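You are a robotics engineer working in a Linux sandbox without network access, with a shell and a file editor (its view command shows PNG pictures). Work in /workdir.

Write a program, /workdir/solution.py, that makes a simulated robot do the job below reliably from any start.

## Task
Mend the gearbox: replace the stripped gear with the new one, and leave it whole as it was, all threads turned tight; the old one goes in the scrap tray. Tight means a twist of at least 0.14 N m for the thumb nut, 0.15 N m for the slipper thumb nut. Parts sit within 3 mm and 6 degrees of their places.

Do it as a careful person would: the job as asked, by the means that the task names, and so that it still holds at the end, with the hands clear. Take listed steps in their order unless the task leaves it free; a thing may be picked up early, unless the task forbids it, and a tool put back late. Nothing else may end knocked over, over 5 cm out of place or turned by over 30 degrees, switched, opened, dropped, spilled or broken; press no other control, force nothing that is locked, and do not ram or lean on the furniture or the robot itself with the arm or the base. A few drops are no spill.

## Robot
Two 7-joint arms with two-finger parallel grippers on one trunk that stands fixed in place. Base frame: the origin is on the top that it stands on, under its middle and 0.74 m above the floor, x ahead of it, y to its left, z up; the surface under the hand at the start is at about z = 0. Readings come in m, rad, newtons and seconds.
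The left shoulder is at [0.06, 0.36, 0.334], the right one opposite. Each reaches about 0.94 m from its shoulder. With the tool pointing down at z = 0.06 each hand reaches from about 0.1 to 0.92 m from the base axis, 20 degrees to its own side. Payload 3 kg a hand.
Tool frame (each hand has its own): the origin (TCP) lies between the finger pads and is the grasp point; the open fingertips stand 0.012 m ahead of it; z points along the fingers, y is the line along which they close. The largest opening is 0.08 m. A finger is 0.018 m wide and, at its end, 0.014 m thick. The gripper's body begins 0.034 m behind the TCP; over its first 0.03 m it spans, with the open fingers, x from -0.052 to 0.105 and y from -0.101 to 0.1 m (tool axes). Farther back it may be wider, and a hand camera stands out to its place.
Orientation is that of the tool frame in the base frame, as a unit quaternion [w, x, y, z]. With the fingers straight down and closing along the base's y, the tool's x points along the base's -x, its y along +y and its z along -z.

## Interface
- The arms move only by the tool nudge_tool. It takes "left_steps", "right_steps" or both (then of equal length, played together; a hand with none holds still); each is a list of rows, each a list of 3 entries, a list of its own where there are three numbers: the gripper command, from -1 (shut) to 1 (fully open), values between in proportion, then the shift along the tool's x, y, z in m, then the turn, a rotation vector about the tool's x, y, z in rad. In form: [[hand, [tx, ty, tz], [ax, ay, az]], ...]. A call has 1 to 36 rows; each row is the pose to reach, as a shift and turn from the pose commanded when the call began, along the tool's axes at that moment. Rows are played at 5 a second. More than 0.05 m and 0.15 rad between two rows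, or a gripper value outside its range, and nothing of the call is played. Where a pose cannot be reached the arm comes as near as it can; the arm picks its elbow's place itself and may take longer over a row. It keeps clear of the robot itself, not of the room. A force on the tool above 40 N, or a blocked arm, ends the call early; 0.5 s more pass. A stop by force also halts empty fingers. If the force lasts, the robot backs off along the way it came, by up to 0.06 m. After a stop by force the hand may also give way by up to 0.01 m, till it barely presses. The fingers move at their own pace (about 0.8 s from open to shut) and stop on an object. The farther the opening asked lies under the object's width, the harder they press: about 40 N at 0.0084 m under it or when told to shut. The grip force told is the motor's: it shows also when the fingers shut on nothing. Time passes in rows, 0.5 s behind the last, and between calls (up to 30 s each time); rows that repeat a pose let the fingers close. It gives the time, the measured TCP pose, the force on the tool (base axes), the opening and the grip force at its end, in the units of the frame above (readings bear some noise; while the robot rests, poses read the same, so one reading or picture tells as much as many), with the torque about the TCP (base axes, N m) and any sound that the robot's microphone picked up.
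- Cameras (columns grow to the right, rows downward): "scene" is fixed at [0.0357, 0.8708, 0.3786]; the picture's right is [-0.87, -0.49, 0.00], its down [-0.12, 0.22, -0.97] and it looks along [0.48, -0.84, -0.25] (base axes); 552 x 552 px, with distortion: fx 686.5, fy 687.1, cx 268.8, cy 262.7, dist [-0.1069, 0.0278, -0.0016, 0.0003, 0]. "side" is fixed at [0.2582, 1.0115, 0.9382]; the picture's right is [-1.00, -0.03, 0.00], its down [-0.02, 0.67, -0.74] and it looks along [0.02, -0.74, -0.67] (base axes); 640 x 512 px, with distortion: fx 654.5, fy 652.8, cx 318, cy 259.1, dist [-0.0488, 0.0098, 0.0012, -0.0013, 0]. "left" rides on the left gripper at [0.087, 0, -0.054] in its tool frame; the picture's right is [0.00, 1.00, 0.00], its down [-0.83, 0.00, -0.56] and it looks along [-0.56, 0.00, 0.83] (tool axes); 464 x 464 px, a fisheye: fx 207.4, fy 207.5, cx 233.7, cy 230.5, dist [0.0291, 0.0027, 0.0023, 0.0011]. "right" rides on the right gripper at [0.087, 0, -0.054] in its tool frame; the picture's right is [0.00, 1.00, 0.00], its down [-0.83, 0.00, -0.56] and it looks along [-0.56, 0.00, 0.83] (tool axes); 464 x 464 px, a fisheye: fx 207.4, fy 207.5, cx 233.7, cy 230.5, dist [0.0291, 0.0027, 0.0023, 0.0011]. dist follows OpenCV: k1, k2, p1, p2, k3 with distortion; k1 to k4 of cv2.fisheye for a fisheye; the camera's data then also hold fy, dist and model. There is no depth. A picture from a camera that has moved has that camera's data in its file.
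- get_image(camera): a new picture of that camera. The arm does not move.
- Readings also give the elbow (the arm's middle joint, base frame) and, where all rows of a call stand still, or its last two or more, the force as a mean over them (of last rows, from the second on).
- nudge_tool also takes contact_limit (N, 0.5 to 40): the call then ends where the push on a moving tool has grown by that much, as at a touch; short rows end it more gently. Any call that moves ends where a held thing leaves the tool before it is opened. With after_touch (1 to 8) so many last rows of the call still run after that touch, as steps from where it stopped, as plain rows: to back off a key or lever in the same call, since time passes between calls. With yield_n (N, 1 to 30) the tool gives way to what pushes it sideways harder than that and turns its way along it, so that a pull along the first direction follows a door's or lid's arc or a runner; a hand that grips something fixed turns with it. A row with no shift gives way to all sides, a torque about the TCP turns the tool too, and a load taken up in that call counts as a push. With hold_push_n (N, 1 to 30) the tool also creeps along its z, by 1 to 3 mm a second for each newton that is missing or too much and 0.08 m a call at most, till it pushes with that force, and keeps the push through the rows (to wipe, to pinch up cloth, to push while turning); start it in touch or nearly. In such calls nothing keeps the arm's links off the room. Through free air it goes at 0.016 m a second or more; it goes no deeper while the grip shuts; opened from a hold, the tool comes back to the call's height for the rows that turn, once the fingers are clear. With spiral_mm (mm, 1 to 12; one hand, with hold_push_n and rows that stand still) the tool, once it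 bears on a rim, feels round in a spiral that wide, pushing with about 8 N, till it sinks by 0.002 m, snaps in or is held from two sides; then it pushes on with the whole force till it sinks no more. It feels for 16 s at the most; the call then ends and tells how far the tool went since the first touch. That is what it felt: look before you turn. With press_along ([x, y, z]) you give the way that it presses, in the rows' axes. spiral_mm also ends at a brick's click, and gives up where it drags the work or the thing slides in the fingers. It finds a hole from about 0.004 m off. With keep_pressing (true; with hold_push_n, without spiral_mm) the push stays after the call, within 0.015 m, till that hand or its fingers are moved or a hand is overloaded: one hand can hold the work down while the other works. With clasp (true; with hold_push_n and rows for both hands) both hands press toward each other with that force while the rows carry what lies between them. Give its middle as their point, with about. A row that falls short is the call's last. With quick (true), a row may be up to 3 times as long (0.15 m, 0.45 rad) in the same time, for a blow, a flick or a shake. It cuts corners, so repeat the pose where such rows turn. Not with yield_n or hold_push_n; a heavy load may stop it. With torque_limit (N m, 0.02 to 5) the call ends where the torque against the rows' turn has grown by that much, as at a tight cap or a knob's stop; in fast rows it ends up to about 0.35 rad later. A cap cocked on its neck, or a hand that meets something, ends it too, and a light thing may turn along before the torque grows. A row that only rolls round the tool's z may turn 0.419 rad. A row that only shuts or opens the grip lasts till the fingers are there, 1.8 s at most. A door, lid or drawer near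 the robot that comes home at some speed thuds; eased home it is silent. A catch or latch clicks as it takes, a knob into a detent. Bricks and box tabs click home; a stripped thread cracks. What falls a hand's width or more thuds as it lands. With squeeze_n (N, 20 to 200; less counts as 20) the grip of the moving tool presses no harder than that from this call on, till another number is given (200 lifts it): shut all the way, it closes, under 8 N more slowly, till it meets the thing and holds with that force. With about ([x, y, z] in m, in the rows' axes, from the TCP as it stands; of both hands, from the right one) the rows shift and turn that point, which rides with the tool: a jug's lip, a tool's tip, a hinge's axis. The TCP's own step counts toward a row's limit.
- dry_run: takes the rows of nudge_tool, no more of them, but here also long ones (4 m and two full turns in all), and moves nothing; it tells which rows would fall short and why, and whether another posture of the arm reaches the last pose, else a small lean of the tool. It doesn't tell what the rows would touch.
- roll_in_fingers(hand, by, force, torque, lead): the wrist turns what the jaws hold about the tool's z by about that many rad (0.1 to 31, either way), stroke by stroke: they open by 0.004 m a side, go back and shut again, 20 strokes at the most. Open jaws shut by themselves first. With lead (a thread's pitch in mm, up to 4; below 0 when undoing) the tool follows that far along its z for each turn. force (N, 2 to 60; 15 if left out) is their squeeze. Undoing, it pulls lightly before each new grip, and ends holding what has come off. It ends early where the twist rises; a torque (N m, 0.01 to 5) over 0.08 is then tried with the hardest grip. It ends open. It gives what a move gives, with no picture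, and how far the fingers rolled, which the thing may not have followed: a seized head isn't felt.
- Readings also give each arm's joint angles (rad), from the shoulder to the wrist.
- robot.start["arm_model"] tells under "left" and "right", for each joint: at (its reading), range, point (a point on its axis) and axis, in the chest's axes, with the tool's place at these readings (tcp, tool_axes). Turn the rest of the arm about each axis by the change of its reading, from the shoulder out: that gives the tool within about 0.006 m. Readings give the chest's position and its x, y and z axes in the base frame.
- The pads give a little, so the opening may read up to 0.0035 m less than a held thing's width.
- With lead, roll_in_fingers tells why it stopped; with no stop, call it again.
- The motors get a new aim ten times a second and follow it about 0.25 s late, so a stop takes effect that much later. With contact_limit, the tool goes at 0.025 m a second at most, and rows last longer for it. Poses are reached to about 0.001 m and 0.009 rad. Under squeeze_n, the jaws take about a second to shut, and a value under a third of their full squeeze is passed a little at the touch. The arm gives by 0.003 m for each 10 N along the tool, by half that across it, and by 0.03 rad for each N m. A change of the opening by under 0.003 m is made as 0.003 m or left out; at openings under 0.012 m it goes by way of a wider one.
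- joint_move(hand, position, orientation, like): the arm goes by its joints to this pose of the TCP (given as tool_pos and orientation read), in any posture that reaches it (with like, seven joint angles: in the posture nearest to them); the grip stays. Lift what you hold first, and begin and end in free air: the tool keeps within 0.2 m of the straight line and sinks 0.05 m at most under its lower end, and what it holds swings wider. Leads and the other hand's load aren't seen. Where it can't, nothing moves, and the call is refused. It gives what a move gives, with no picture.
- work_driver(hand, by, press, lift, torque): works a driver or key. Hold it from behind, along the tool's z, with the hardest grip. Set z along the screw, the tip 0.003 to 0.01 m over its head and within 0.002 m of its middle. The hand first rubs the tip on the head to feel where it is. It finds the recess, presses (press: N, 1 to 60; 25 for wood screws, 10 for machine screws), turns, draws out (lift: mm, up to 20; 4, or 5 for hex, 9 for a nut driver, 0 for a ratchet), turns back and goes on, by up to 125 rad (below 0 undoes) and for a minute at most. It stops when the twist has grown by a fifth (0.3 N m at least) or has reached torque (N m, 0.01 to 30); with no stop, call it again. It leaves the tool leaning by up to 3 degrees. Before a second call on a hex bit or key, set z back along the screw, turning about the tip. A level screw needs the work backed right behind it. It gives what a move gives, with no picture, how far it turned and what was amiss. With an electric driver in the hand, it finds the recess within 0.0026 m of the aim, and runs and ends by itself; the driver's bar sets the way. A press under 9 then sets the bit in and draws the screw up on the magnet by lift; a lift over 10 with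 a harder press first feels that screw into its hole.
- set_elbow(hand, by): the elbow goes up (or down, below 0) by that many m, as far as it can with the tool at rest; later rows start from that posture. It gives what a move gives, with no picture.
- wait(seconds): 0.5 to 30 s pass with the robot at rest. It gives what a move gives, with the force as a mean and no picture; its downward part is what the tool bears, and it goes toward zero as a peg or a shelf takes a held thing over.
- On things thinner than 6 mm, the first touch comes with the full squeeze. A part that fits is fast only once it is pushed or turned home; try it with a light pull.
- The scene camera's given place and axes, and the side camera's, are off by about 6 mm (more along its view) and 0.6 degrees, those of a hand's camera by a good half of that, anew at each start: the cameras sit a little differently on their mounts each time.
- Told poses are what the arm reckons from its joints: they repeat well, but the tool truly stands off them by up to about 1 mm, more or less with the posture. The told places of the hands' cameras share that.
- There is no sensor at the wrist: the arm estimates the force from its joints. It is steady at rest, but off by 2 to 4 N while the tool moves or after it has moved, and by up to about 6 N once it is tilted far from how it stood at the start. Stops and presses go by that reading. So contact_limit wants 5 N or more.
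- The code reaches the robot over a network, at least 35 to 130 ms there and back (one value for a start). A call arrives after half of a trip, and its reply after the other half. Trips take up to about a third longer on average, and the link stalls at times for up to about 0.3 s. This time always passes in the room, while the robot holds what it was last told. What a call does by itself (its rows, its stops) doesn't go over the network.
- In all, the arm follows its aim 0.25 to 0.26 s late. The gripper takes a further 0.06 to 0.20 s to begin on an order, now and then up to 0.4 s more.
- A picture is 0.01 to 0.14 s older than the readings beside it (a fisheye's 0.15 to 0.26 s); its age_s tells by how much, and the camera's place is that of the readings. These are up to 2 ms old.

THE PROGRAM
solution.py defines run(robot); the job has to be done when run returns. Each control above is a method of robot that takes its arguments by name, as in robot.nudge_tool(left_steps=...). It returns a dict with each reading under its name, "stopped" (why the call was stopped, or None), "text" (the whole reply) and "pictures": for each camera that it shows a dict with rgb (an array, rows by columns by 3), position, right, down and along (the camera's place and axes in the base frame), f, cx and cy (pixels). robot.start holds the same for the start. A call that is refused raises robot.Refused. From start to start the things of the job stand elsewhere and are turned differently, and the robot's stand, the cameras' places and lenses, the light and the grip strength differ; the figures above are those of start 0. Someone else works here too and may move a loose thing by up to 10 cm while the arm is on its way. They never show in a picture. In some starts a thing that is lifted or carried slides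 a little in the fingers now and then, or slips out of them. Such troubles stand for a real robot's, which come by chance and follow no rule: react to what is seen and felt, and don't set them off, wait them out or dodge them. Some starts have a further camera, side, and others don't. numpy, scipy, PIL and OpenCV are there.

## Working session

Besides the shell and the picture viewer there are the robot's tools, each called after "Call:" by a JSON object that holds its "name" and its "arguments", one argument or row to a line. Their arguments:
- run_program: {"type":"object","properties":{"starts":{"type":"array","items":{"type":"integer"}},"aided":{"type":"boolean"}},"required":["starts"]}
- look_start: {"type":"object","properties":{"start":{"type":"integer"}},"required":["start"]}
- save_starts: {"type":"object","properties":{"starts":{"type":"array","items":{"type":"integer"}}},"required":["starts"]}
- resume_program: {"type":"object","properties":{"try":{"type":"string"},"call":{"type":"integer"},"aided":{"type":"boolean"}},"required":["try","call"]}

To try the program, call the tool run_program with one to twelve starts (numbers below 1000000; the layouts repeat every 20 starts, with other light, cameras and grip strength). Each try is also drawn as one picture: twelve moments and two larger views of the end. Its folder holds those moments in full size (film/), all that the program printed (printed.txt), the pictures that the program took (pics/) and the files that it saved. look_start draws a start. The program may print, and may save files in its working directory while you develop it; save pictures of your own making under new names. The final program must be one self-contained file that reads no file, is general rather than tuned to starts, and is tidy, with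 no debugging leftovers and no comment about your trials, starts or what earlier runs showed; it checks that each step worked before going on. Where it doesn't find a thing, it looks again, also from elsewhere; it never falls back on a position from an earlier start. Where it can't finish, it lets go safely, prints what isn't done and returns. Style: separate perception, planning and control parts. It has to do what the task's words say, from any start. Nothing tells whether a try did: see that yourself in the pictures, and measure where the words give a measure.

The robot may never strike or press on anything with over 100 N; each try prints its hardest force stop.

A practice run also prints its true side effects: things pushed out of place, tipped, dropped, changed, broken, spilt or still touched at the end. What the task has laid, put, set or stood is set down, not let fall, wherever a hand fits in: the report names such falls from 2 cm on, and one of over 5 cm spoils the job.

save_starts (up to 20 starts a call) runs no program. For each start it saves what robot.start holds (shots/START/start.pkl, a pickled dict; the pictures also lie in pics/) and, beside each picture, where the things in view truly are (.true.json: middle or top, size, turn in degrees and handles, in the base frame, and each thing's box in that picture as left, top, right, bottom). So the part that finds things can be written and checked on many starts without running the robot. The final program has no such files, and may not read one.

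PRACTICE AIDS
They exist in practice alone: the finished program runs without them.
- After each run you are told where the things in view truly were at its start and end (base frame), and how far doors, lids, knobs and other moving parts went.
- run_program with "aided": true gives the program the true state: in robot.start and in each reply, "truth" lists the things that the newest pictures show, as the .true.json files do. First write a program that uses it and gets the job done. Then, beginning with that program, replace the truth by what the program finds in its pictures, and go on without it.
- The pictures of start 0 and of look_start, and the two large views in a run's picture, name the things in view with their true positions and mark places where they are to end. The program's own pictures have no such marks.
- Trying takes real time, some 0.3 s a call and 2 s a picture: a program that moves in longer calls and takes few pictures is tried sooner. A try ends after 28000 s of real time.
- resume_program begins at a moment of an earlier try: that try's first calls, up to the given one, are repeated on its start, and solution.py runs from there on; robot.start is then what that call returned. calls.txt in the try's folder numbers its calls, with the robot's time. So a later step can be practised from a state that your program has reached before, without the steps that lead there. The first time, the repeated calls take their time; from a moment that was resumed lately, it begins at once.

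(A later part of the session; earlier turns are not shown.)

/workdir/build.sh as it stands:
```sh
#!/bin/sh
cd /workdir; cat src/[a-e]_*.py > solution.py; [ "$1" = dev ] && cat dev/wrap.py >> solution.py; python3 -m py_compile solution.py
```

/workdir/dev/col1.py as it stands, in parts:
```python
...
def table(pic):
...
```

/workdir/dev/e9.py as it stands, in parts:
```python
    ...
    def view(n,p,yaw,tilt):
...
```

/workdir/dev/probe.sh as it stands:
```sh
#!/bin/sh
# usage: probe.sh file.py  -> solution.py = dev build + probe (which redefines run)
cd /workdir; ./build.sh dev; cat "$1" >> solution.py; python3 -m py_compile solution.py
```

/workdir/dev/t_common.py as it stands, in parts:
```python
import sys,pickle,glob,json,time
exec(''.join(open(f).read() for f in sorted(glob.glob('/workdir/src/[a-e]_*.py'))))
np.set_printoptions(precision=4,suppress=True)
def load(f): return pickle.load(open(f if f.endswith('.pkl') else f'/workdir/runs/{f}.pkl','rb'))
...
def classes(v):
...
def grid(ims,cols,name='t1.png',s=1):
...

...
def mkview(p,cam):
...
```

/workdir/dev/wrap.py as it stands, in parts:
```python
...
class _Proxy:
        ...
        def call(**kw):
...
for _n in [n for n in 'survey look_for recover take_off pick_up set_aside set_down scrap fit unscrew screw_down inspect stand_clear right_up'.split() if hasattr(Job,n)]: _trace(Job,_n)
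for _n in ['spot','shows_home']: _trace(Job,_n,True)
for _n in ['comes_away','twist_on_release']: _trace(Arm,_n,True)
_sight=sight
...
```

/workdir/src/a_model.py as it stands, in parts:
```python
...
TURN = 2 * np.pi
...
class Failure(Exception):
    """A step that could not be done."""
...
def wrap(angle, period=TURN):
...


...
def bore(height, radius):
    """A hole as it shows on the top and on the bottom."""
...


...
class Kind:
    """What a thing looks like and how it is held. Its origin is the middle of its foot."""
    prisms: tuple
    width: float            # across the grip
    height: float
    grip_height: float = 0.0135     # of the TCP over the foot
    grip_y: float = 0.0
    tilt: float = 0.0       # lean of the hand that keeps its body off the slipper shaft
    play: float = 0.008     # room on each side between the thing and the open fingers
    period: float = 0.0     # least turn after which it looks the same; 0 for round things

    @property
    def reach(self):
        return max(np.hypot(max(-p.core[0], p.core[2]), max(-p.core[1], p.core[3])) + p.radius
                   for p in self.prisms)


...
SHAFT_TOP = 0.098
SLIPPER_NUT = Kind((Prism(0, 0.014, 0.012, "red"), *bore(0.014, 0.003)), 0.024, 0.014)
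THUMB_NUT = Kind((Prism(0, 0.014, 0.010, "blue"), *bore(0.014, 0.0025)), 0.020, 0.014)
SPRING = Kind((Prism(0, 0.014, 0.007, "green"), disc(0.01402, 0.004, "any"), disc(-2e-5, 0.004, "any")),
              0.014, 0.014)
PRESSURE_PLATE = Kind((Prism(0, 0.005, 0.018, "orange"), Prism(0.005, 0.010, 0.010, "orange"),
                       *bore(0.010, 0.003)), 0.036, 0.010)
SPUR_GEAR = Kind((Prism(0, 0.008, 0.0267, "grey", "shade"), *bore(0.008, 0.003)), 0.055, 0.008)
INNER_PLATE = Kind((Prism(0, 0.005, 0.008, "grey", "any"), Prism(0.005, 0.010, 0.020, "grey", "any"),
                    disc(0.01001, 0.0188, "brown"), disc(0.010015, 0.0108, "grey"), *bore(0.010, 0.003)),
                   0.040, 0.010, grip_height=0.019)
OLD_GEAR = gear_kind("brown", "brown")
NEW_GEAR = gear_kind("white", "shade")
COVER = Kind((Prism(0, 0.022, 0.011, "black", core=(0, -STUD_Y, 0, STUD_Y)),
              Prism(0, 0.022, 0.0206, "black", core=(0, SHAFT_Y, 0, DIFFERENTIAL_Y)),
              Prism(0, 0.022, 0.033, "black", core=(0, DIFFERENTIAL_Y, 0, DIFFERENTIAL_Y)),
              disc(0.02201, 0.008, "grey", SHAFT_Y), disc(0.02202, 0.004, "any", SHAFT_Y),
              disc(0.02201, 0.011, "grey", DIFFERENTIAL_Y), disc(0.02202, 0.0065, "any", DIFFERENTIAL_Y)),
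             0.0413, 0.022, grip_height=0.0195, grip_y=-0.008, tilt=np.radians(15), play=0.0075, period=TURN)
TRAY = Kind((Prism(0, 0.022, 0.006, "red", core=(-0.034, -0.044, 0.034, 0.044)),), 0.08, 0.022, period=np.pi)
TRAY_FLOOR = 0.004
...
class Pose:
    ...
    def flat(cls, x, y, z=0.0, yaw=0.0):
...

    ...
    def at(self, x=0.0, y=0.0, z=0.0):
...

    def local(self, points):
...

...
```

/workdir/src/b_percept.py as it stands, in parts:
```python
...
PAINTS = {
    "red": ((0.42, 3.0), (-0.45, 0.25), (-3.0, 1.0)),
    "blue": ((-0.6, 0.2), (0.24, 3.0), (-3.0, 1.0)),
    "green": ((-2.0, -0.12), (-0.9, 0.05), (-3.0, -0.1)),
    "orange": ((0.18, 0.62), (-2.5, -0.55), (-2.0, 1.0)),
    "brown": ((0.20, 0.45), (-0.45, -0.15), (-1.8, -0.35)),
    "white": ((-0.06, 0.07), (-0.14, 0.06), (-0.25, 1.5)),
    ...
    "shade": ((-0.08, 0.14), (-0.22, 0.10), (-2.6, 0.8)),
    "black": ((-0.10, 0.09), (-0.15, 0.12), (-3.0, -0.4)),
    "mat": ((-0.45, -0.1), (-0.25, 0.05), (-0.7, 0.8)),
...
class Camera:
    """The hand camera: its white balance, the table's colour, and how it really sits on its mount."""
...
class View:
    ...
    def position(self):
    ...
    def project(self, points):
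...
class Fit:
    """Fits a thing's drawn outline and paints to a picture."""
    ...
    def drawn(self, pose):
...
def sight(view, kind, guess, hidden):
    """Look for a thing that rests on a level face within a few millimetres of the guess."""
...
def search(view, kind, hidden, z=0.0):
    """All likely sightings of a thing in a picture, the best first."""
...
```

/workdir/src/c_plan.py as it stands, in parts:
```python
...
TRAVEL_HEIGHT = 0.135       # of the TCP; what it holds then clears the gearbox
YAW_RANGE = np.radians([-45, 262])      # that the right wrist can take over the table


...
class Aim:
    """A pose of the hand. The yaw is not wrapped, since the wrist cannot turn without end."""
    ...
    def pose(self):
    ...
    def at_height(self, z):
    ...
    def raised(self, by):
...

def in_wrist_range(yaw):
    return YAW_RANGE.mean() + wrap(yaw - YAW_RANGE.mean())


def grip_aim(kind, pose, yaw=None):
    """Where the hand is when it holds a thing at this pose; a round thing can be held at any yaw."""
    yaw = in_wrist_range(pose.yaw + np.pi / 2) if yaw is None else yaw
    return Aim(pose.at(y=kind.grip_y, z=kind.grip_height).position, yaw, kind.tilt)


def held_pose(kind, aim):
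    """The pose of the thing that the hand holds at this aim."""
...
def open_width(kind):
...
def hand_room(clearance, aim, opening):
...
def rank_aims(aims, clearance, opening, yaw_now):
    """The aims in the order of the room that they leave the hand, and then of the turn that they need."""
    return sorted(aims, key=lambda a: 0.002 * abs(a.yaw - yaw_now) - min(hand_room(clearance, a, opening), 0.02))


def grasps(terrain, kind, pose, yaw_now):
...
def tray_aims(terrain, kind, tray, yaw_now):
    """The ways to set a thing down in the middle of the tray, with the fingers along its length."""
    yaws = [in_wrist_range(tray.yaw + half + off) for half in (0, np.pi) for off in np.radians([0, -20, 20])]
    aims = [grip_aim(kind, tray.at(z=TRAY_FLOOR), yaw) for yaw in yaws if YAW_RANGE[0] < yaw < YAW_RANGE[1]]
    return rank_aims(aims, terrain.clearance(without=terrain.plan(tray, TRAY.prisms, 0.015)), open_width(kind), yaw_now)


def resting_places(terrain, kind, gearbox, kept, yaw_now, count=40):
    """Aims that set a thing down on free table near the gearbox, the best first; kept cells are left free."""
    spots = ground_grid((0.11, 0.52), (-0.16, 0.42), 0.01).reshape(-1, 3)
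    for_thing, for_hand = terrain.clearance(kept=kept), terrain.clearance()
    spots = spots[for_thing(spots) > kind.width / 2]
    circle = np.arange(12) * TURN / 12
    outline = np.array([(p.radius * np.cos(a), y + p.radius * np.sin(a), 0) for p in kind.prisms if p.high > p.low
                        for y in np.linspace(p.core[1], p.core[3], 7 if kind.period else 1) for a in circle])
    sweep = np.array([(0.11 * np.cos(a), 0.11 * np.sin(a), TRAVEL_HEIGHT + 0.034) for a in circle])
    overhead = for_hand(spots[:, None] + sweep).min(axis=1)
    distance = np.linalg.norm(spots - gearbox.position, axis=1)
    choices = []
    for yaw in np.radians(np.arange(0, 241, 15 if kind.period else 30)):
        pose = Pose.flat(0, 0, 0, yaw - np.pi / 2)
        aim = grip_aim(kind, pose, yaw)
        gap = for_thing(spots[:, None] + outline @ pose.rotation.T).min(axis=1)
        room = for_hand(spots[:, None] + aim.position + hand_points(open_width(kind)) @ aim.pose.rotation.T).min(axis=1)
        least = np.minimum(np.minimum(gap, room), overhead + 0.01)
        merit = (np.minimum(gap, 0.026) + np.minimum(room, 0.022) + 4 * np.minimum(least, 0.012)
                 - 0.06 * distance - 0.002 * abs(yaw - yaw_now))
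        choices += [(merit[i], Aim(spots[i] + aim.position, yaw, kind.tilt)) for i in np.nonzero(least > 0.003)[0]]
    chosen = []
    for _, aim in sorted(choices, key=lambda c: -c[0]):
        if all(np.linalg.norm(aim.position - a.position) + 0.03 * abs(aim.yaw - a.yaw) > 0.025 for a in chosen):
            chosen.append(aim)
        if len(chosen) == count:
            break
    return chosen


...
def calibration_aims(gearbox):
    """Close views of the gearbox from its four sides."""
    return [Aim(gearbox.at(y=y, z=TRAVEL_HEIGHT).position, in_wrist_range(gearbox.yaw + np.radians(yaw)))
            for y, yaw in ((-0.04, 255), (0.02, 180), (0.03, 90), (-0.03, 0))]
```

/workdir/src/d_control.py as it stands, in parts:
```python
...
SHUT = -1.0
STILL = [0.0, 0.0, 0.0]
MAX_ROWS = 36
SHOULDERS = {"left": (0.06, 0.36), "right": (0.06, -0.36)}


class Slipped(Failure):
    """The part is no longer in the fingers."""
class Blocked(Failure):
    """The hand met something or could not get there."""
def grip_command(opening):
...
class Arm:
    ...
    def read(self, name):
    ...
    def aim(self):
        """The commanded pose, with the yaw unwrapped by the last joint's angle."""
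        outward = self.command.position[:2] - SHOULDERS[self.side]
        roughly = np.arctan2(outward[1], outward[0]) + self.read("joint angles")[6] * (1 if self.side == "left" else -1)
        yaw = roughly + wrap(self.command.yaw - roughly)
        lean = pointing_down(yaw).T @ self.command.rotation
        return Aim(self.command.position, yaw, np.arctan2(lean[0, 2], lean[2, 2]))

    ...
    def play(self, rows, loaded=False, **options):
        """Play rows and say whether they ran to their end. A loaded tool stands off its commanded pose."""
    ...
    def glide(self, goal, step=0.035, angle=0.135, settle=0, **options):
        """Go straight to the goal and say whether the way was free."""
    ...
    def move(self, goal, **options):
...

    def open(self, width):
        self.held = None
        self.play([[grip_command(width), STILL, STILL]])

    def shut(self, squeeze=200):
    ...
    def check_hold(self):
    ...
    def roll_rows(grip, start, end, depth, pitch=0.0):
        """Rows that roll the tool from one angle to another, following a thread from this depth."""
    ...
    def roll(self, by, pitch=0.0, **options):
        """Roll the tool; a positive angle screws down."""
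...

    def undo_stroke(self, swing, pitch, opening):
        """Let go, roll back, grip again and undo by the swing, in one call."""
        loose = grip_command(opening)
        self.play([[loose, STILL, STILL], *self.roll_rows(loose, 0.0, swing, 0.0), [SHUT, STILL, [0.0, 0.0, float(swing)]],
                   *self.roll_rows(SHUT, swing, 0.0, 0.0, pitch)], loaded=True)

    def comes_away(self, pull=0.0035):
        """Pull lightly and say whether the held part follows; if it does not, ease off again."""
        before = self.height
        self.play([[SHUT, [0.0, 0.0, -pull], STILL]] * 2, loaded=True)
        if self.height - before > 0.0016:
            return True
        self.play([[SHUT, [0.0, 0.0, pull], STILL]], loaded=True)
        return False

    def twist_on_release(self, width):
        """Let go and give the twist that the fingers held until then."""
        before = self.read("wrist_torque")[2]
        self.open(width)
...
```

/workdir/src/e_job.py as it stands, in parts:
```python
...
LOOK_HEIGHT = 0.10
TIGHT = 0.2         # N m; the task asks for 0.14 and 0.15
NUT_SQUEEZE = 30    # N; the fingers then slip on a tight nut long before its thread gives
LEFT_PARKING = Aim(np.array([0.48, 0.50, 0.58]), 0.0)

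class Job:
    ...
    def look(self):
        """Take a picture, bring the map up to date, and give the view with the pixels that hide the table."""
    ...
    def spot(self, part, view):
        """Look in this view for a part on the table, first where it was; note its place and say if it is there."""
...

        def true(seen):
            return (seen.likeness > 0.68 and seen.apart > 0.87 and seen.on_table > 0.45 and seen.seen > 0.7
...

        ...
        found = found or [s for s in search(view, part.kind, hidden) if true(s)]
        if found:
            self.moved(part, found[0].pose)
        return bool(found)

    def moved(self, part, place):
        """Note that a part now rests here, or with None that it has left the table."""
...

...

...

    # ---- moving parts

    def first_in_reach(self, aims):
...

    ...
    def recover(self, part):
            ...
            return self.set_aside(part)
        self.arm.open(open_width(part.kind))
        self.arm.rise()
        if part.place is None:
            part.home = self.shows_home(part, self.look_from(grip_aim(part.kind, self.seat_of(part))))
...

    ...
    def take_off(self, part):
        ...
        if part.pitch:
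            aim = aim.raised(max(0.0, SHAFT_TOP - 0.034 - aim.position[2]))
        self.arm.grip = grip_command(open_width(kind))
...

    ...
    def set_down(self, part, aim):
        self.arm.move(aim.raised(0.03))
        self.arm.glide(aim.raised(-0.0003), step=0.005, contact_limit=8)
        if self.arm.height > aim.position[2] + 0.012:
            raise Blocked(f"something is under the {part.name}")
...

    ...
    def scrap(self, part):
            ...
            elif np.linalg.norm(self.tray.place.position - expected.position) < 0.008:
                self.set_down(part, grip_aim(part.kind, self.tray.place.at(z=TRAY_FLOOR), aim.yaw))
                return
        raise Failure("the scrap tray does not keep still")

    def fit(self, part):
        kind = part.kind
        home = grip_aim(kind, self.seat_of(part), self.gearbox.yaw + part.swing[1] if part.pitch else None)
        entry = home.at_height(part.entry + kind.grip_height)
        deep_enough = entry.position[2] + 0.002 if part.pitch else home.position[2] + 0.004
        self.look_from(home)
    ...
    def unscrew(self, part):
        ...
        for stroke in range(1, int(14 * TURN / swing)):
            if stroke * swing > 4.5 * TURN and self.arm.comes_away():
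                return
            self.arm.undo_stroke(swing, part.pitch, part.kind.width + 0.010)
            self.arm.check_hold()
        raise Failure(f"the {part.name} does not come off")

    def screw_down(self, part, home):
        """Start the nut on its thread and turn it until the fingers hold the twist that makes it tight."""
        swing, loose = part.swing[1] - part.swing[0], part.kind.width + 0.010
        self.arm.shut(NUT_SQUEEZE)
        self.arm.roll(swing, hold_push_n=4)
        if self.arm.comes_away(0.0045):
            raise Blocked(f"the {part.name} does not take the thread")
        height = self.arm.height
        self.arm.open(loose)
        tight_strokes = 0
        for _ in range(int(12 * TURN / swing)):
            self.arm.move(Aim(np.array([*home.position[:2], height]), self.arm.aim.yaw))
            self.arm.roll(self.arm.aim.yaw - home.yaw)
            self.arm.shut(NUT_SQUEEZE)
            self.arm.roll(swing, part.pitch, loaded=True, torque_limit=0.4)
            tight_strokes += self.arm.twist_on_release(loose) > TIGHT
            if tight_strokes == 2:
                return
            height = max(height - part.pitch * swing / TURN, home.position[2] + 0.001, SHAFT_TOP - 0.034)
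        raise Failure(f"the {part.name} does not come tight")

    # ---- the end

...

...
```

```bash
cd /workdir
python3 - <<'E'
def sub(f,a,b,n=1):
    s=open(f).read(); assert s.count(a)>=1,(f,a); open(f,'w').write(s.replace(a,b) if n==0 else s.replace(a,b,n))
A,B,C,D,E=['src/'+x for x in 'a_model.py b_percept.py c_plan.py d_control.py e_job.py'.split()]
sub(B,'"black": ((-0.10, 0.09), (-0.15, 0.12), (-3.0, -0.4))','"black": ((-0.10, 0.09), (-0.15, 0.12), (-3.0, 0.0))')
sub(A,'grip_height: float = 0.0135 ','grip_height: float = 0.015  ')
sub(A,"*bore(0.010, 0.003)), 0.036, 0.010)","*bore(0.010, 0.003)), 0.036, 0.010, grip_height=0.014)")
sub(A,"0.055, 0.008)","0.055, 0.008, grip_height=0.0145)")
sub(C,'''YAW_RANGE = np.radians([-45, 262])      # that the right wrist can take over the table
''','''SHOULDERS = {"left": np.array([0.06, 0.36]), "right": np.array([0.06, -0.36])}
WRIST_MIDDLE = np.radians(45)       # the hand's yaw from the arm's bearing when the wrist is half way round
WRIST_SWING = np.radians(150)       # how far it turns from there with ease
''')
sub(C,'''def in_wrist_range(yaw):
    return YAW_RANGE.mean() + wrap(yaw - YAW_RANGE.mean())
''','''def bearing(position, side="right"):
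    outward = position[..., :2] - SHOULDERS[side]
    return np.arctan2(outward[..., 1], outward[..., 0])


def wrist_turn(position, yaw):
    return yaw - bearing(position) - WRIST_MIDDLE


def in_wrist_range(position, yaw):
    """The same yaw, less the whole turns that the wrist cannot make."""
    return yaw - TURN * np.round(wrist_turn(position, yaw) / TURN)
''')
sub(C,"yaw = in_wrist_range(pose.yaw + np.pi / 2) if","yaw = in_wrist_range(pose.position, pose.yaw + np.pi / 2) if")
sub(C,'''    """The aims in the order of the room that they leave the hand, and then of the turn that they need."""
    return sorted(aims, key=lambda a: 0.002 * abs(a.yaw - yaw_now) - min(hand_room(clearance, a, opening), 0.02))
''','''    """The aims in the order of the room that they leave the hand, and then of the turn that they need."""
    return sorted(aims, key=lambda a: (abs(wrist_turn(a.position, a.yaw)) > WRIST_SWING,
                                       0.002 * abs(a.yaw - yaw_now) - min(hand_room(clearance, a, opening), 0.016)))
''')
sub(C,'''    yaws = [in_wrist_range(tray.yaw + half + off) for half in (0, np.pi) for off in np.radians([0, -20, 20])]
    aims = [grip_aim(kind, tray.at(z=TRAY_FLOOR), yaw) for yaw in yaws if YAW_RANGE[0] < yaw < YAW_RANGE[1]]
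''','''    yaws = [in_wrist_range(tray.position, tray.yaw + half + off) for half in (0, np.pi) for off in np.radians([0, -20, 20])]
    aims = [grip_aim(kind, tray.at(z=TRAY_FLOOR), yaw) for yaw in yaws]
''')
sub(C,'''    choices = []
''','''    crowding = sum(np.maximum(radius - np.linalg.norm(spots[:, :2] - centre, axis=1), 0)
                   for centre, radius in ((SHOULDERS["left"], 0.24), (np.zeros(2), 0.2)))
    choices = []
''')
sub(C,'''                 - 0.06 * distance - 0.002 * abs(yaw - yaw_now))
        choices += [(merit[i], Aim(spots[i] + aim.position, yaw, kind.tilt)) for i in np.nonzero(least > 0.003)[0]]
''','''                 - 0.06 * distance - 0.15 * crowding - 0.002 * abs(yaw - yaw_now))
        usable = (least > 0.003) & (np.abs(wrist_turn(spots, yaw)) < WRIST_SWING)
        choices += [(merit[i], Aim(spots[i] + aim.position, yaw, kind.tilt)) for i in np.nonzero(usable)[0]]
''')
sub(C,"in_wrist_range(gearbox.yaw + np.radians(yaw)))","in_wrist_range(gearbox.position, gearbox.yaw + np.radians(yaw)))")
sub(D,'''SHOULDERS = {"left": (0.06, 0.36), "right": (0.06, -0.36)}
''','')
sub(D,'''        outward = self.command.position[:2] - SHOULDERS[self.side]
        roughly = np.arctan2(outward[1], outward[0]) + self.read("joint angles")[6] * (1 if self.side == "left" else -1)
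''','''        last_joint = self.read("joint angles")[6] * (1 if self.side == "left" else -1)
        roughly = bearing(self.command.position, self.side) + last_joint
''')
sub(D,'''    def open(self, width):
        self.held = None
        self.play([[grip_command(width), STILL, STILL]])
''','''    def open(self, width, ease=0.0):
        """Open the fingers, drawing back by so much as they let go."""
        self.held = None
        self.play([[grip_command(width), [0.0, 0.0, -ease], STILL]])
''')
s=open(D).read(); i=s.index('    def undo_stroke'); j=s.index('    def comes_away'); k=s.index('\n    def twist_on_release')
s=s[:i]+'''    def wind_back(self, swing, opening):
        """Let go and roll back for a stroke of this swing."""
        loose = grip_command(opening)
        self.play([[loose, STILL, STILL], *self.roll_rows(loose, 0.0, -swing, 0.0)])

    def stroke(self, swing, pitch, opening, squeeze=200):
        """Let go, roll back, grip again and roll by the swing, in one call."""
        loose = grip_command(opening)
        self.play([[loose, STILL, STILL], *self.roll_rows(loose, 0.0, -swing, 0.0), [SHUT, STILL, [0.0, 0.0, float(-swing)]],
                   *self.roll_rows(SHUT, -swing, 0.0, 0.0, pitch)], loaded=True, squeeze_n=squeeze)
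        self.check_hold()

'''+s[j:k]
open(D,'w').write(s)
sub(E,'''TIGHT = 0.2         # N m; the task asks for 0.14 and 0.15
NUT_SQUEEZE = 30    # N; the fingers then slip on a tight nut long before its thread gives
''','''TIGHT = 0.25        # N m; the task asks for 0.14 and 0.15
NUT_SQUEEZE = 35    # N; the fingers then slip on a tight nut long before its thread gives
THREAD_TURNS = 6    # of each nut, from its first thread to its seat
BODY_CLEAR = SHAFT_TOP - 0.034      # from this height of the TCP on, the hand's body passes over the shaft
''')
sub(E,"max(0.0, SHAFT_TOP - 0.034 - aim.position[2])","max(0.0, BODY_CLEAR - aim.position[2])")
sub(E,'''        self.arm.glide(aim.raised(-0.0003), step=0.005, contact_limit=8)
''','''        self.arm.glide(aim, step=0.005, contact_limit=8)
''')
sub(E,'''        self.arm.open(open_width(part.kind))
        self.moved(part, held_pose(part.kind, aim))
''','''        self.arm.open(open_width(part.kind), ease=0.001)
        self.moved(part, held_pose(part.kind, aim))
''')
sub(E,'''            if stroke * swing > 4.5 * TURN and self.arm.comes_away():
                return
            self.arm.undo_stroke(swing, part.pitch, part.kind.width + 0.010)
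            self.arm.check_hold()
''','''            if stroke * swing > (THREAD_TURNS - 0.7) * TURN and self.arm.comes_away():
                return
            self.arm.stroke(-swing, part.pitch, part.kind.width + 0.010)
''')
s=open(E).read(); i=s.index('    def screw_down'); j=s.index('    # ---- the end')
s=s[:i]+'''    def screw_down(self, part, home):
        """Start the nut on its thread, run it down, and turn on until it stops three strokes in a row."""
        swing, loose = part.swing[1] - part.swing[0], part.kind.width + 0.010
        lowest = max(home.position[2], BODY_CLEAR) + 0.001
        self.arm.shut(NUT_SQUEEZE)
        self.arm.roll(swing, hold_push_n=4)
        if self.arm.comes_away(0.0045):
            raise Blocked(f"the {part.name} does not take the thread")
        turned, stops = swing, 0
        while turned + swing < (THREAD_TURNS - 0.5) * TURN:
            self.arm.stroke(swing, part.pitch * (self.arm.height > lowest), loose, NUT_SQUEEZE)
            turned += swing
        while stops < 3:
            if turned > (THREAD_TURNS + 6) * TURN:
                raise Failure(f"the {part.name} does not come tight")
            self.arm.wind_back(home.yaw - self.arm.aim.yaw, loose)
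            self.arm.move(home.at_height(lowest))
            self.arm.shut(NUT_SQUEEZE if turned < (THREAD_TURNS + 3) * TURN else 200)
            stops = 0 if self.arm.roll(swing, loaded=True, torque_limit=TIGHT) else stops + 1
            turned += swing

'''+s[j:]
open(E,'w').write(s)
sub(E,'''                self.set_down(part, grip_aim(part.kind, self.tray.place.at(z=TRAY_FLOOR), aim.yaw))
                return
        raise Failure("the scrap tray does not keep still")
''','''                break
        else:
            raise Failure("the scrap tray does not keep still")
        self.set_down(part, grip_aim(part.kind, self.tray.place.at(z=TRAY_FLOOR), aim.yaw))
        if not self.shows_scrapped(self.look()):
            raise Slipped(f"the {part.name} is not in the scrap tray")
''')
sub(E,'''    # ---- moving parts
''','''    def shows_scrapped(self, view):
        """Say whether this view shows the old gear on the floor of the tray."""
        if not self.spot(self.tray, view):
            return False
        found = [sight(view, OLD_GEAR, self.old.place, view.blind), *search(view, OLD_GEAR, view.blind, TRAY_FLOOR)]
        return any(s.likeness > 0.5 and (np.abs(self.tray.place.local(s.pose.position)[:2]) < [0.028, 0.038]).all() for s in found)

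    # ---- moving parts
''')
s=open('dev/wrap.py').read().replace("['comes_away','twist_on_release']","['comes_away']").replace("['spot','shows_home']","['spot','shows_home','shows_scrapped']"); open('dev/wrap.py','w').write(s)
E
sed -n '/def screw_down/,/the end/p' src/e_job.py >/dev/null; ./build.sh dev
cat > dev/t7.py <<'E'
exec(open('/workdir/dev/t_common.py').read())
KN={'stripped gear':OLD_GEAR,'new gear':NEW_GEAR,'gear cover':COVER,'scrap tray':TRAY,'thumb nut':THUMB_NUT,'slipper thumb nut':SLIPPER_NUT,'slipper spring':SPRING,'pressure plate':PRESSURE_PLATE,'slipper spur gear':SPUR_GEAR,'inner slipper plate':INNER_PLATE}
# every part lying on the table within 0.12 of the tool: sighting scores and errors
res={}
for d in sys.argv[1:]:
    fs=sorted(glob.glob(f'/workdir/runs/{d}/p*.pkl')); cam=Camera(load(fs[0]))
    for f in fs[8:]:
        p=load(f); cam.mount=p['mount']; v=None
        for t in p['truth']:
            if t['name'] in KN and 'centre' in t and t['centre'][2]<0.016 and np.linalg.norm(np.array(t['centre'][:2])-p['tool_pos'][:2])<0.09 and (not p['held'] or t['name']=='scrap tray'):
                k=KN[t['name']]; v=v or mkview(p,cam); z=round(t['centre'][2]-k.height/2,3); z=0 if z<0.002 else 0.004
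                s=sight(v,k,Pose.flat(t['centre'][0]+.002,t['centre'][1]-.002,z,np.radians(t['yaw']+90)),v.blind)
                if s.seen>0.8: res.setdefault(t['name'],[]).append((s.likeness,s.apart,s.on_table,1e3*np.linalg.norm(s.pose.position[:2]-t['centre'][:2])))
for n,r in res.items():
    r=np.array(r); print('%-20s'%n,len(r),'min',r.min(0)[:3].round(2),'med',np.median(r,0).round(2),'maxerr %.1f'%r[:,3].max())
E
python3 dev/t7.py 016_start3 016_start4 016_start7 016_start11
```

```text
scrap tray           4 min [0.95 1.   0.91] med [0.96 1.   0.95 1.08] maxerr 2.5
new gear             4 min [0.96 0.76 0.65] med [0.97 0.99 0.78 1.12] maxerr 1.2
gear cover           11 min [0.62 0.98 0.96] med [0.89 1.   0.98 1.06] maxerr 1.4
slipper spur gear    1 min [1. 1. 1.] med [1.   1.   1.   0.59] maxerr 0.6
thumb nut            2 min [0.85 1.   0.97] med [0.85 1.   0.99 1.24] maxerr 1.6
inner slipper plate  1 min [0.33 0.82 0.99] med [0.33 0.82 0.99 0.68] maxerr 0.7
pressure plate       1 min [0.97 1.   1.  ] med [0.97 1.   1.   1.61] maxerr 1.6
```

```bash
cd /workdir && cat > dev/t8.py <<'E'
exec(open('/workdir/dev/t_common.py').read())
KN={'stripped gear':OLD_GEAR,'new gear':NEW_GEAR,'gear cover':COVER,'scrap tray':TRAY,'thumb nut':THUMB_NUT,'slipper thumb nut':SLIPPER_NUT,'slipper spring':SPRING,'pressure plate':PRESSURE_PLATE,'slipper spur gear':SPUR_GEAR,'inner slipper plate':INNER_PLATE}
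res={}; ims=[]
for d in sys.argv[1:]:
    fs=sorted(glob.glob(f'/workdir/runs/{d}/p*.pkl')); cam=Camera(load(fs[0]))
    for f in fs[8:]:
        p=load(f); cam.mount=p['mount']; v=mkview(p,cam)
        if p['tool_pos'][2]>0.2 and int(f[-8:-4])%3: continue
        for t in p['truth']:
            if t['name'] in KN and 'centre' in t and t['centre'][2]<0.016 and t['name']!='scrap tray':
                k=KN[t['name']]; px=v.project(np.array(t['centre']))
                if np.linalg.norm(px-[232,200])>130 or px[1]>265 or (p['held']=='COVER') or t['tilt']>5: continue
                z=round(t['centre'][2]-k.height/2,3); z=0 if z<0.002 else 0.004
                s=sight(v,k,Pose.flat(t['centre'][0]+.002,t['centre'][1]-.002,z,np.radians(t['yaw']+90)),v.blind)
                c=np.clip(px.round().astype(int),40,424); crop=lambda im: im[c[1]-40:c[1]+40,c[0]-40:c[0]+40]
                if s.seen>0.8: res.setdefault(t['name'],[]).append((s.likeness,s.apart,s.on_table,1e3*np.linalg.norm(s.pose.position[:2]-t['centre'][:2]),np.vstack([crop(np.clip(v.rgb,0,255).astype(np.uint8)),crop(classes(v))]),f))
for n,R in res.items():
    r=np.array([x[:4] for x in R]); print('%-20s'%n,len(r),'min',r.min(0)[:3].round(2),'p20',np.percentile(r,20,axis=0)[:3].round(2),'med',np.median(r,0).round(2),'maxerr %.1f'%r[:,3].max())
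    w=sorted(R,key=lambda x:x[0]*x[1])[:2]; ims+=[x[4] for x in w]; print('      ',[(x[5][14:],round(x[0],2),round(x[1],2)) for x in w])
grid(ims,9,s=2)
E
python3 dev/t8.py 016_start3 016_start4 016_start7 016_start11
```

```text
new gear             8 min [0.95 0.76 0.65] p20 [0.96 0.86 0.73] med [0.97 0.98 0.86 1.07] maxerr 2.2
       [('016_start3/p0202.pkl', np.float64(0.97), np.float64(0.76)), ('016_start3/p0056.pkl', np.float64(0.96), np.float64(0.79))]
slipper spring       7 min [0.55 1.   1.  ] p20 [0.59 1.   1.  ] med [0.59 1.   1.   1.42] maxerr 1.8
       [('016_start11/p0170.pkl', np.float64(0.55), np.float64(1.0)), ('016_start7/p0217.pkl', np.float64(0.59), np.float64(1.0))]
slipper thumb nut    9 min [0.74 1.   0.89] p20 [0.79 1.   0.98] med [0.82 1.   1.   0.87] maxerr 2.6
       [('016_start3/p0083.pkl', np.float64(0.74), np.float64(1.0)), ('016_start7/p0087.pkl', np.float64(0.76), np.float64(1.0))]
slipper spur gear    6 min [0.99 1.   1.  ] p20 [0.99 1.   1.  ] med [0.99 1.   1.   1.08] maxerr 2.7
       [('016_start11/p0170.pkl', np.float64(0.99), np.float64(1.0)), ('016_start11/p0125.pkl', np.float64(0.99), np.float64(1.0))]
pressure plate       24 min [0.69 1.   0.83] p20 [0.93 1.   1.  ] med [0.94 1.   1.   1.46] maxerr 4.3
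       [('016_start3/p0123.pkl', np.float64(0.69), np.float64(1.0)), ('016_start4/p0084.pkl', np.float64(0.82), np.float64(1.0))]
thumb nut            13 min [0.75 1.   0.97] p20 [0.77 1.   1.  ] med [0.79 1.   1.   0.67] maxerr 1.6
       [('016_start3/p0168.pkl', np.float64(0.75), np.float64(1.0)), ('016_start3/p0194.pkl', np.float64(0.77), np.float64(1.0))]
gear cover           11 min [0.62 0.98 0.96] p20 [0.63 1.   0.97] med [0.89 1.   0.98 1.06] maxerr 1.4
       [('016_start11/p0238.pkl', np.float64(0.62), np.float64(1.0)), ('016_start11/p0256.pkl', np.float64(0.62), np.float64(1.0))]
inner slipper plate  8 min [0.33 0.74 0.83] p20 [0.69 0.83 0.96] med [0.74 0.87 0.98 1.26] maxerr 1.9
       [('016_start7/p0241.pkl', np.float64(0.33), np.float64(0.82)), ('016_start11/p0197.pkl', np.float64(0.76), np.float64(0.74))]
```

View /workdir/t1.png

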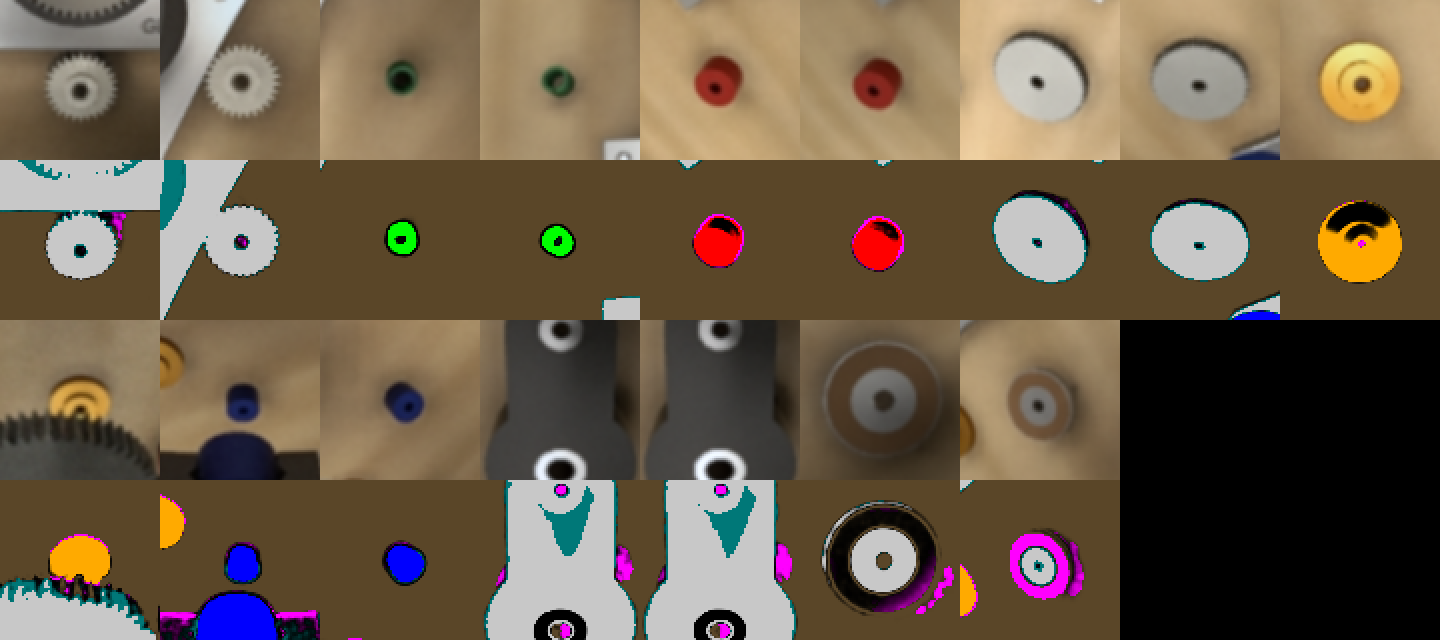

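```bash
cd /workdir && cat > dev/t9.py <<'E'
exec(open('/workdir/dev/t_common.py').read())
KN={'stripped gear':OLD_GEAR,'new gear':NEW_GEAR,'gear cover':COVER,'scrap tray':TRAY,'thumb nut':THUMB_NUT,'slipper thumb nut':SLIPPER_NUT,'slipper spring':SPRING,'pressure plate':PRESSURE_PLATE,'slipper spur gear':SPUR_GEAR,'inner slipper plate':INNER_PLATE}
res={}
for d in sys.argv[1:]:
    fs=sorted(glob.glob(f'/workdir/runs/{d}/p*.pkl')); cam=Camera(load(fs[0])); print(d,cam.table.round(2),end='; ')
    for f in fs[8:]:
        p=load(f); cam.mount=p['mount']; v=mkview(p,cam)
        if (p['tool_pos'][2]>0.2 and int(f[-8:-4])%3) or p['held'] in('COVER','SPUR_GEAR'): continue
        for t in p['truth']:
            if t['name'] in KN and 'centre' in t and t['centre'][2]<0.016:
                k=KN[t['name']]; px=v.project(np.array(t['centre']))
                if np.linalg.norm(px-[232,200])>160 or px[1]>(250 if not p['held'] else 225) or t['tilt']>5: continue
                z=round(t['centre'][2]-k.height/2,3); z=0 if z<0.002 else 0.004
                pose=Pose.flat(*t['centre'][:2],z,np.radians(t['yaw']+90)); F=Fit(v,k,pose,v.blind); F.softness*=1.5
                for s,share in F.drawn(pose)[0].items():
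                    m=(share>0.97)&(F.visible>0)
                    if m.sum()>3 and s[0]!='any': res.setdefault((t['name'],)+s,[]).append(np.percentile(v.colour[F.pixels][m],[25,75],axis=0))
print()
for n,r in sorted(res.items()):
    r=np.array(r); print('%-42s'%(n,),len(r),*['[%.2f %.2f|%.2f %.2f]'%(r[:,0,i].min(),np.percentile(r[:,0,i],15),np.percentile(r[:,1,i],85),r[:,1,i].max()) for i in range(3)])
E
python3 dev/t9.py 016_start3 016_start4 016_start7 016_start11
```

```text
016_start3 [ 0.16 -0.3 ]; 016_start4 [ 0.14 -0.27]; 016_start7 [ 0.15 -0.28]; 016_start11 [ 0.15 -0.28]; 
('gear cover', 'black', False)             6 [0.01 0.01|0.04 0.04] [-0.08 -0.08|-0.04 -0.04] [-0.80 -0.79|0.15 0.19]
('gear cover', 'black', True)              6 [0.14 0.14|0.21 0.21] [-0.38 -0.37|-0.24 -0.24] [-1.46 -1.45|-0.65 -0.55]
('inner slipper plate', 'brown', False)    7 [0.22 0.24|0.27 0.27] [-0.37 -0.37|-0.31 -0.26] [-0.48 -0.47|-0.33 0.12]
('inner slipper plate', 'grey', False)     7 [-0.00 -0.00|0.02 0.03] [-0.05 -0.04|-0.01 -0.00] [-0.13 -0.06|0.63 0.86]
('inner slipper plate', 'hole', False)     4 [0.13 0.13|0.16 0.17] [-0.28 -0.26|-0.19 -0.18] [-1.25 -1.17|-0.30 -0.04]
('new gear', 'hole', False)                6 [0.05 0.07|0.14 0.17] [-0.30 -0.29|-0.15 -0.14] [-1.45 -1.37|-0.69 -0.56]
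('new gear', 'shade', True)                5 [0.04 0.05|0.12 0.14] [-0.30 -0.23|-0.11 -0.11] [-0.85 -0.71|-0.10 -0.04]
('new gear', 'white', False)               7 [0.01 0.01|0.03 0.04] [-0.10 -0.10|-0.06 -0.06] [0.25 0.32|0.62 0.70]
('pressure plate', 'hole', False)          18 [0.21 0.33|0.60 0.67] [-1.72 -1.36|-0.59 -0.32] [-1.66 -1.56|-0.98 -0.60]
('pressure plate', 'orange', False)        22 [0.10 0.30|0.37 0.38] [-1.17 -1.13|-0.88 -0.58] [-0.48 -0.46|-0.02 0.28]
('scrap tray', 'red', False)               10 [0.49 0.55|0.88 0.93] [-0.23 -0.21|-0.04 -0.03] [-1.25 -0.79|-0.09 0.01]
('scrap tray', 'red', True)                6 [0.13 0.36|0.83 0.84] [-0.42 -0.39|-0.26 -0.19] [-0.88 -0.77|-0.46 -0.21]
('slipper spring', 'green', True)          4 [-0.32 -0.23|0.07 0.07] [-0.45 -0.45|-0.27 -0.26] [-1.19 -1.12|-0.43 -0.37]
('slipper spur gear', 'grey', False)       7 [-0.01 -0.01|0.01 0.01] [-0.05 -0.05|-0.04 -0.03] [0.06 0.08|0.23 0.28]
('slipper spur gear', 'hole', False)       2 [0.10 0.12|0.26 0.29] [-0.50 -0.47|-0.22 -0.20] [-1.84 -1.75|-1.03 -0.95]
('slipper spur gear', 'shade', True)       3 [0.06 0.07|0.14 0.15] [-0.24 -0.23|-0.13 -0.11] [-1.34 -1.29|-0.83 -0.72]
('slipper thumb nut', 'hole', False)       4 [0.55 0.78|1.85 2.20] [-0.51 -0.42|-0.11 -0.07] [-2.07 -1.99|-1.53 -1.49]
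('slipper thumb nut', 'red', False)        4 [0.45 0.73|1.17 1.20] [-0.28 -0.25|-0.09 -0.03] [-0.75 -0.68|-0.09 0.14]
('slipper thumb nut', 'red', True)         2 [0.79 0.83|1.16 1.20] [-0.49 -0.48|-0.39 -0.38] [-1.32 -1.26|-0.88 -0.82]
('stripped gear', 'brown', False)          3 [0.25 0.25|0.28 0.28] [-0.38 -0.36|-0.31 -0.31] [-1.01 -0.72|0.04 0.04]
('stripped gear', 'brown', True)           3 [0.38 0.39|0.65 0.65] [-0.43 -0.43|-0.32 -0.32] [-2.25 -2.07|-1.16 -1.15]
('thumb nut', 'blue', False)               9 [-0.24 -0.23|-0.17 -0.09] [0.67 0.73|0.79 0.82] [-0.89 -0.63|-0.33 -0.19]
('thumb nut', 'blue', True)                8 [-0.07 -0.04|0.19 0.19] [-0.03 -0.03|0.56 0.64] [-1.64 -1.44|-0.84 -0.80]
('thumb nut', 'hole', False)               7 [-0.05 -0.05|0.13 0.20] [0.60 0.61|0.79 0.94] [-2.22 -2.02|-1.59 -1.04]
```

```bash
cd /workdir && cat > dev/ed.py <<'E'
def sub(f,a,b,n=1):
    s=open(f).read(); assert s.count(a)>=1,(f,a); open(f,'w').write(s.replace(a,b) if n==0 else s.replace(a,b,n))
def between(f,a,b,new):
    s=open(f).read(); i=s.index(a); j=s.index(b,i) if b else len(s); open(f,'w').write(s[:i]+new+s[j:])
A,B,C,D,E=['/workdir/src/'+x for x in 'a_model.py b_percept.py c_plan.py d_control.py e_job.py'.split()]
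E
python3 - <<'E'
exec(open('/workdir/dev/ed.py').read())
sub(B,'"red": ((0.42, 3.0), (-0.45, 0.25)','"red": ((0.42, 3.0), (-0.52, 0.25)')
sub(B,'"green": ((-2.0, -0.12), (-0.9, 0.05), (-3.0, -0.1))','"green": ((-2.0, -0.03), (-0.9, -0.14), (-3.0, -0.1))')
sub(B,'"orange": ((0.18, 0.62)','"orange": ((0.08, 0.62)')
sub(B,'"brown": ((0.20, 0.45), (-0.45, -0.15), (-1.8, -0.35))','"brown": ((0.235, 0.48), (-0.42, -0.15), (-2.4, 0.3))')
sub(B,'(-0.15, 0.12), (-3.0, 0.0))','(-0.15, 0.12), (-3.0, 0.35))')
between(E,"        def true(seen):","        if found:",'''        def plain(seen, likeness, apart):
            return (seen.likeness > likeness and seen.apart > apart and seen.on_table > 0.4 and seen.seen > 0.7
                    and all(np.linalg.norm(seen.pose.position - twin.position) > 0.012 for twin in twins))

        found = [] if part.place is None else [sight(view, part.kind, part.place, hidden)]
        found = [s for s in found if plain(s, 0.55, 0.65)] or [s for s in search(view, part.kind, hidden) if plain(s, 0.65, 0.87)]
''')
E
python3 dev/t8.py 016_start3 016_start4 016_start7 016_start11 | grep -v '^    '; ./build.sh dev
```

```text
new gear             8 min [0.95 0.76 0.65] p20 [0.96 0.86 0.73] med [0.97 0.98 0.86 1.07] maxerr 2.2
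slipper spring       7 min [0.69 1.   1.  ] p20 [0.72 1.   1.  ] med [0.74 1.   1.   1.48] maxerr 2.1
slipper thumb nut    9 min [0.81 1.   0.89] p20 [0.86 1.   0.98] med [0.87 1.   1.   0.87] maxerr 2.6
slipper spur gear    6 min [0.99 1.   1.  ] p20 [0.99 1.   1.  ] med [0.99 1.   1.   1.08] maxerr 2.7
pressure plate       24 min [0.82 1.   0.83] p20 [0.93 1.   1.  ] med [0.94 1.   1.   1.46] maxerr 4.3
thumb nut            13 min [0.75 1.   0.97] p20 [0.77 1.   1.  ] med [0.79 1.   1.   0.67] maxerr 1.6
gear cover           11 min [0.76 0.97 0.96] p20 [0.76 1.   0.97] med [0.96 1.   0.98 1.06] maxerr 1.4
inner slipper plate  8 min [0.56 0.94 0.83] p20 [0.63 0.96 0.96] med [0.7  0.98 0.98 1.26] maxerr 1.6
```

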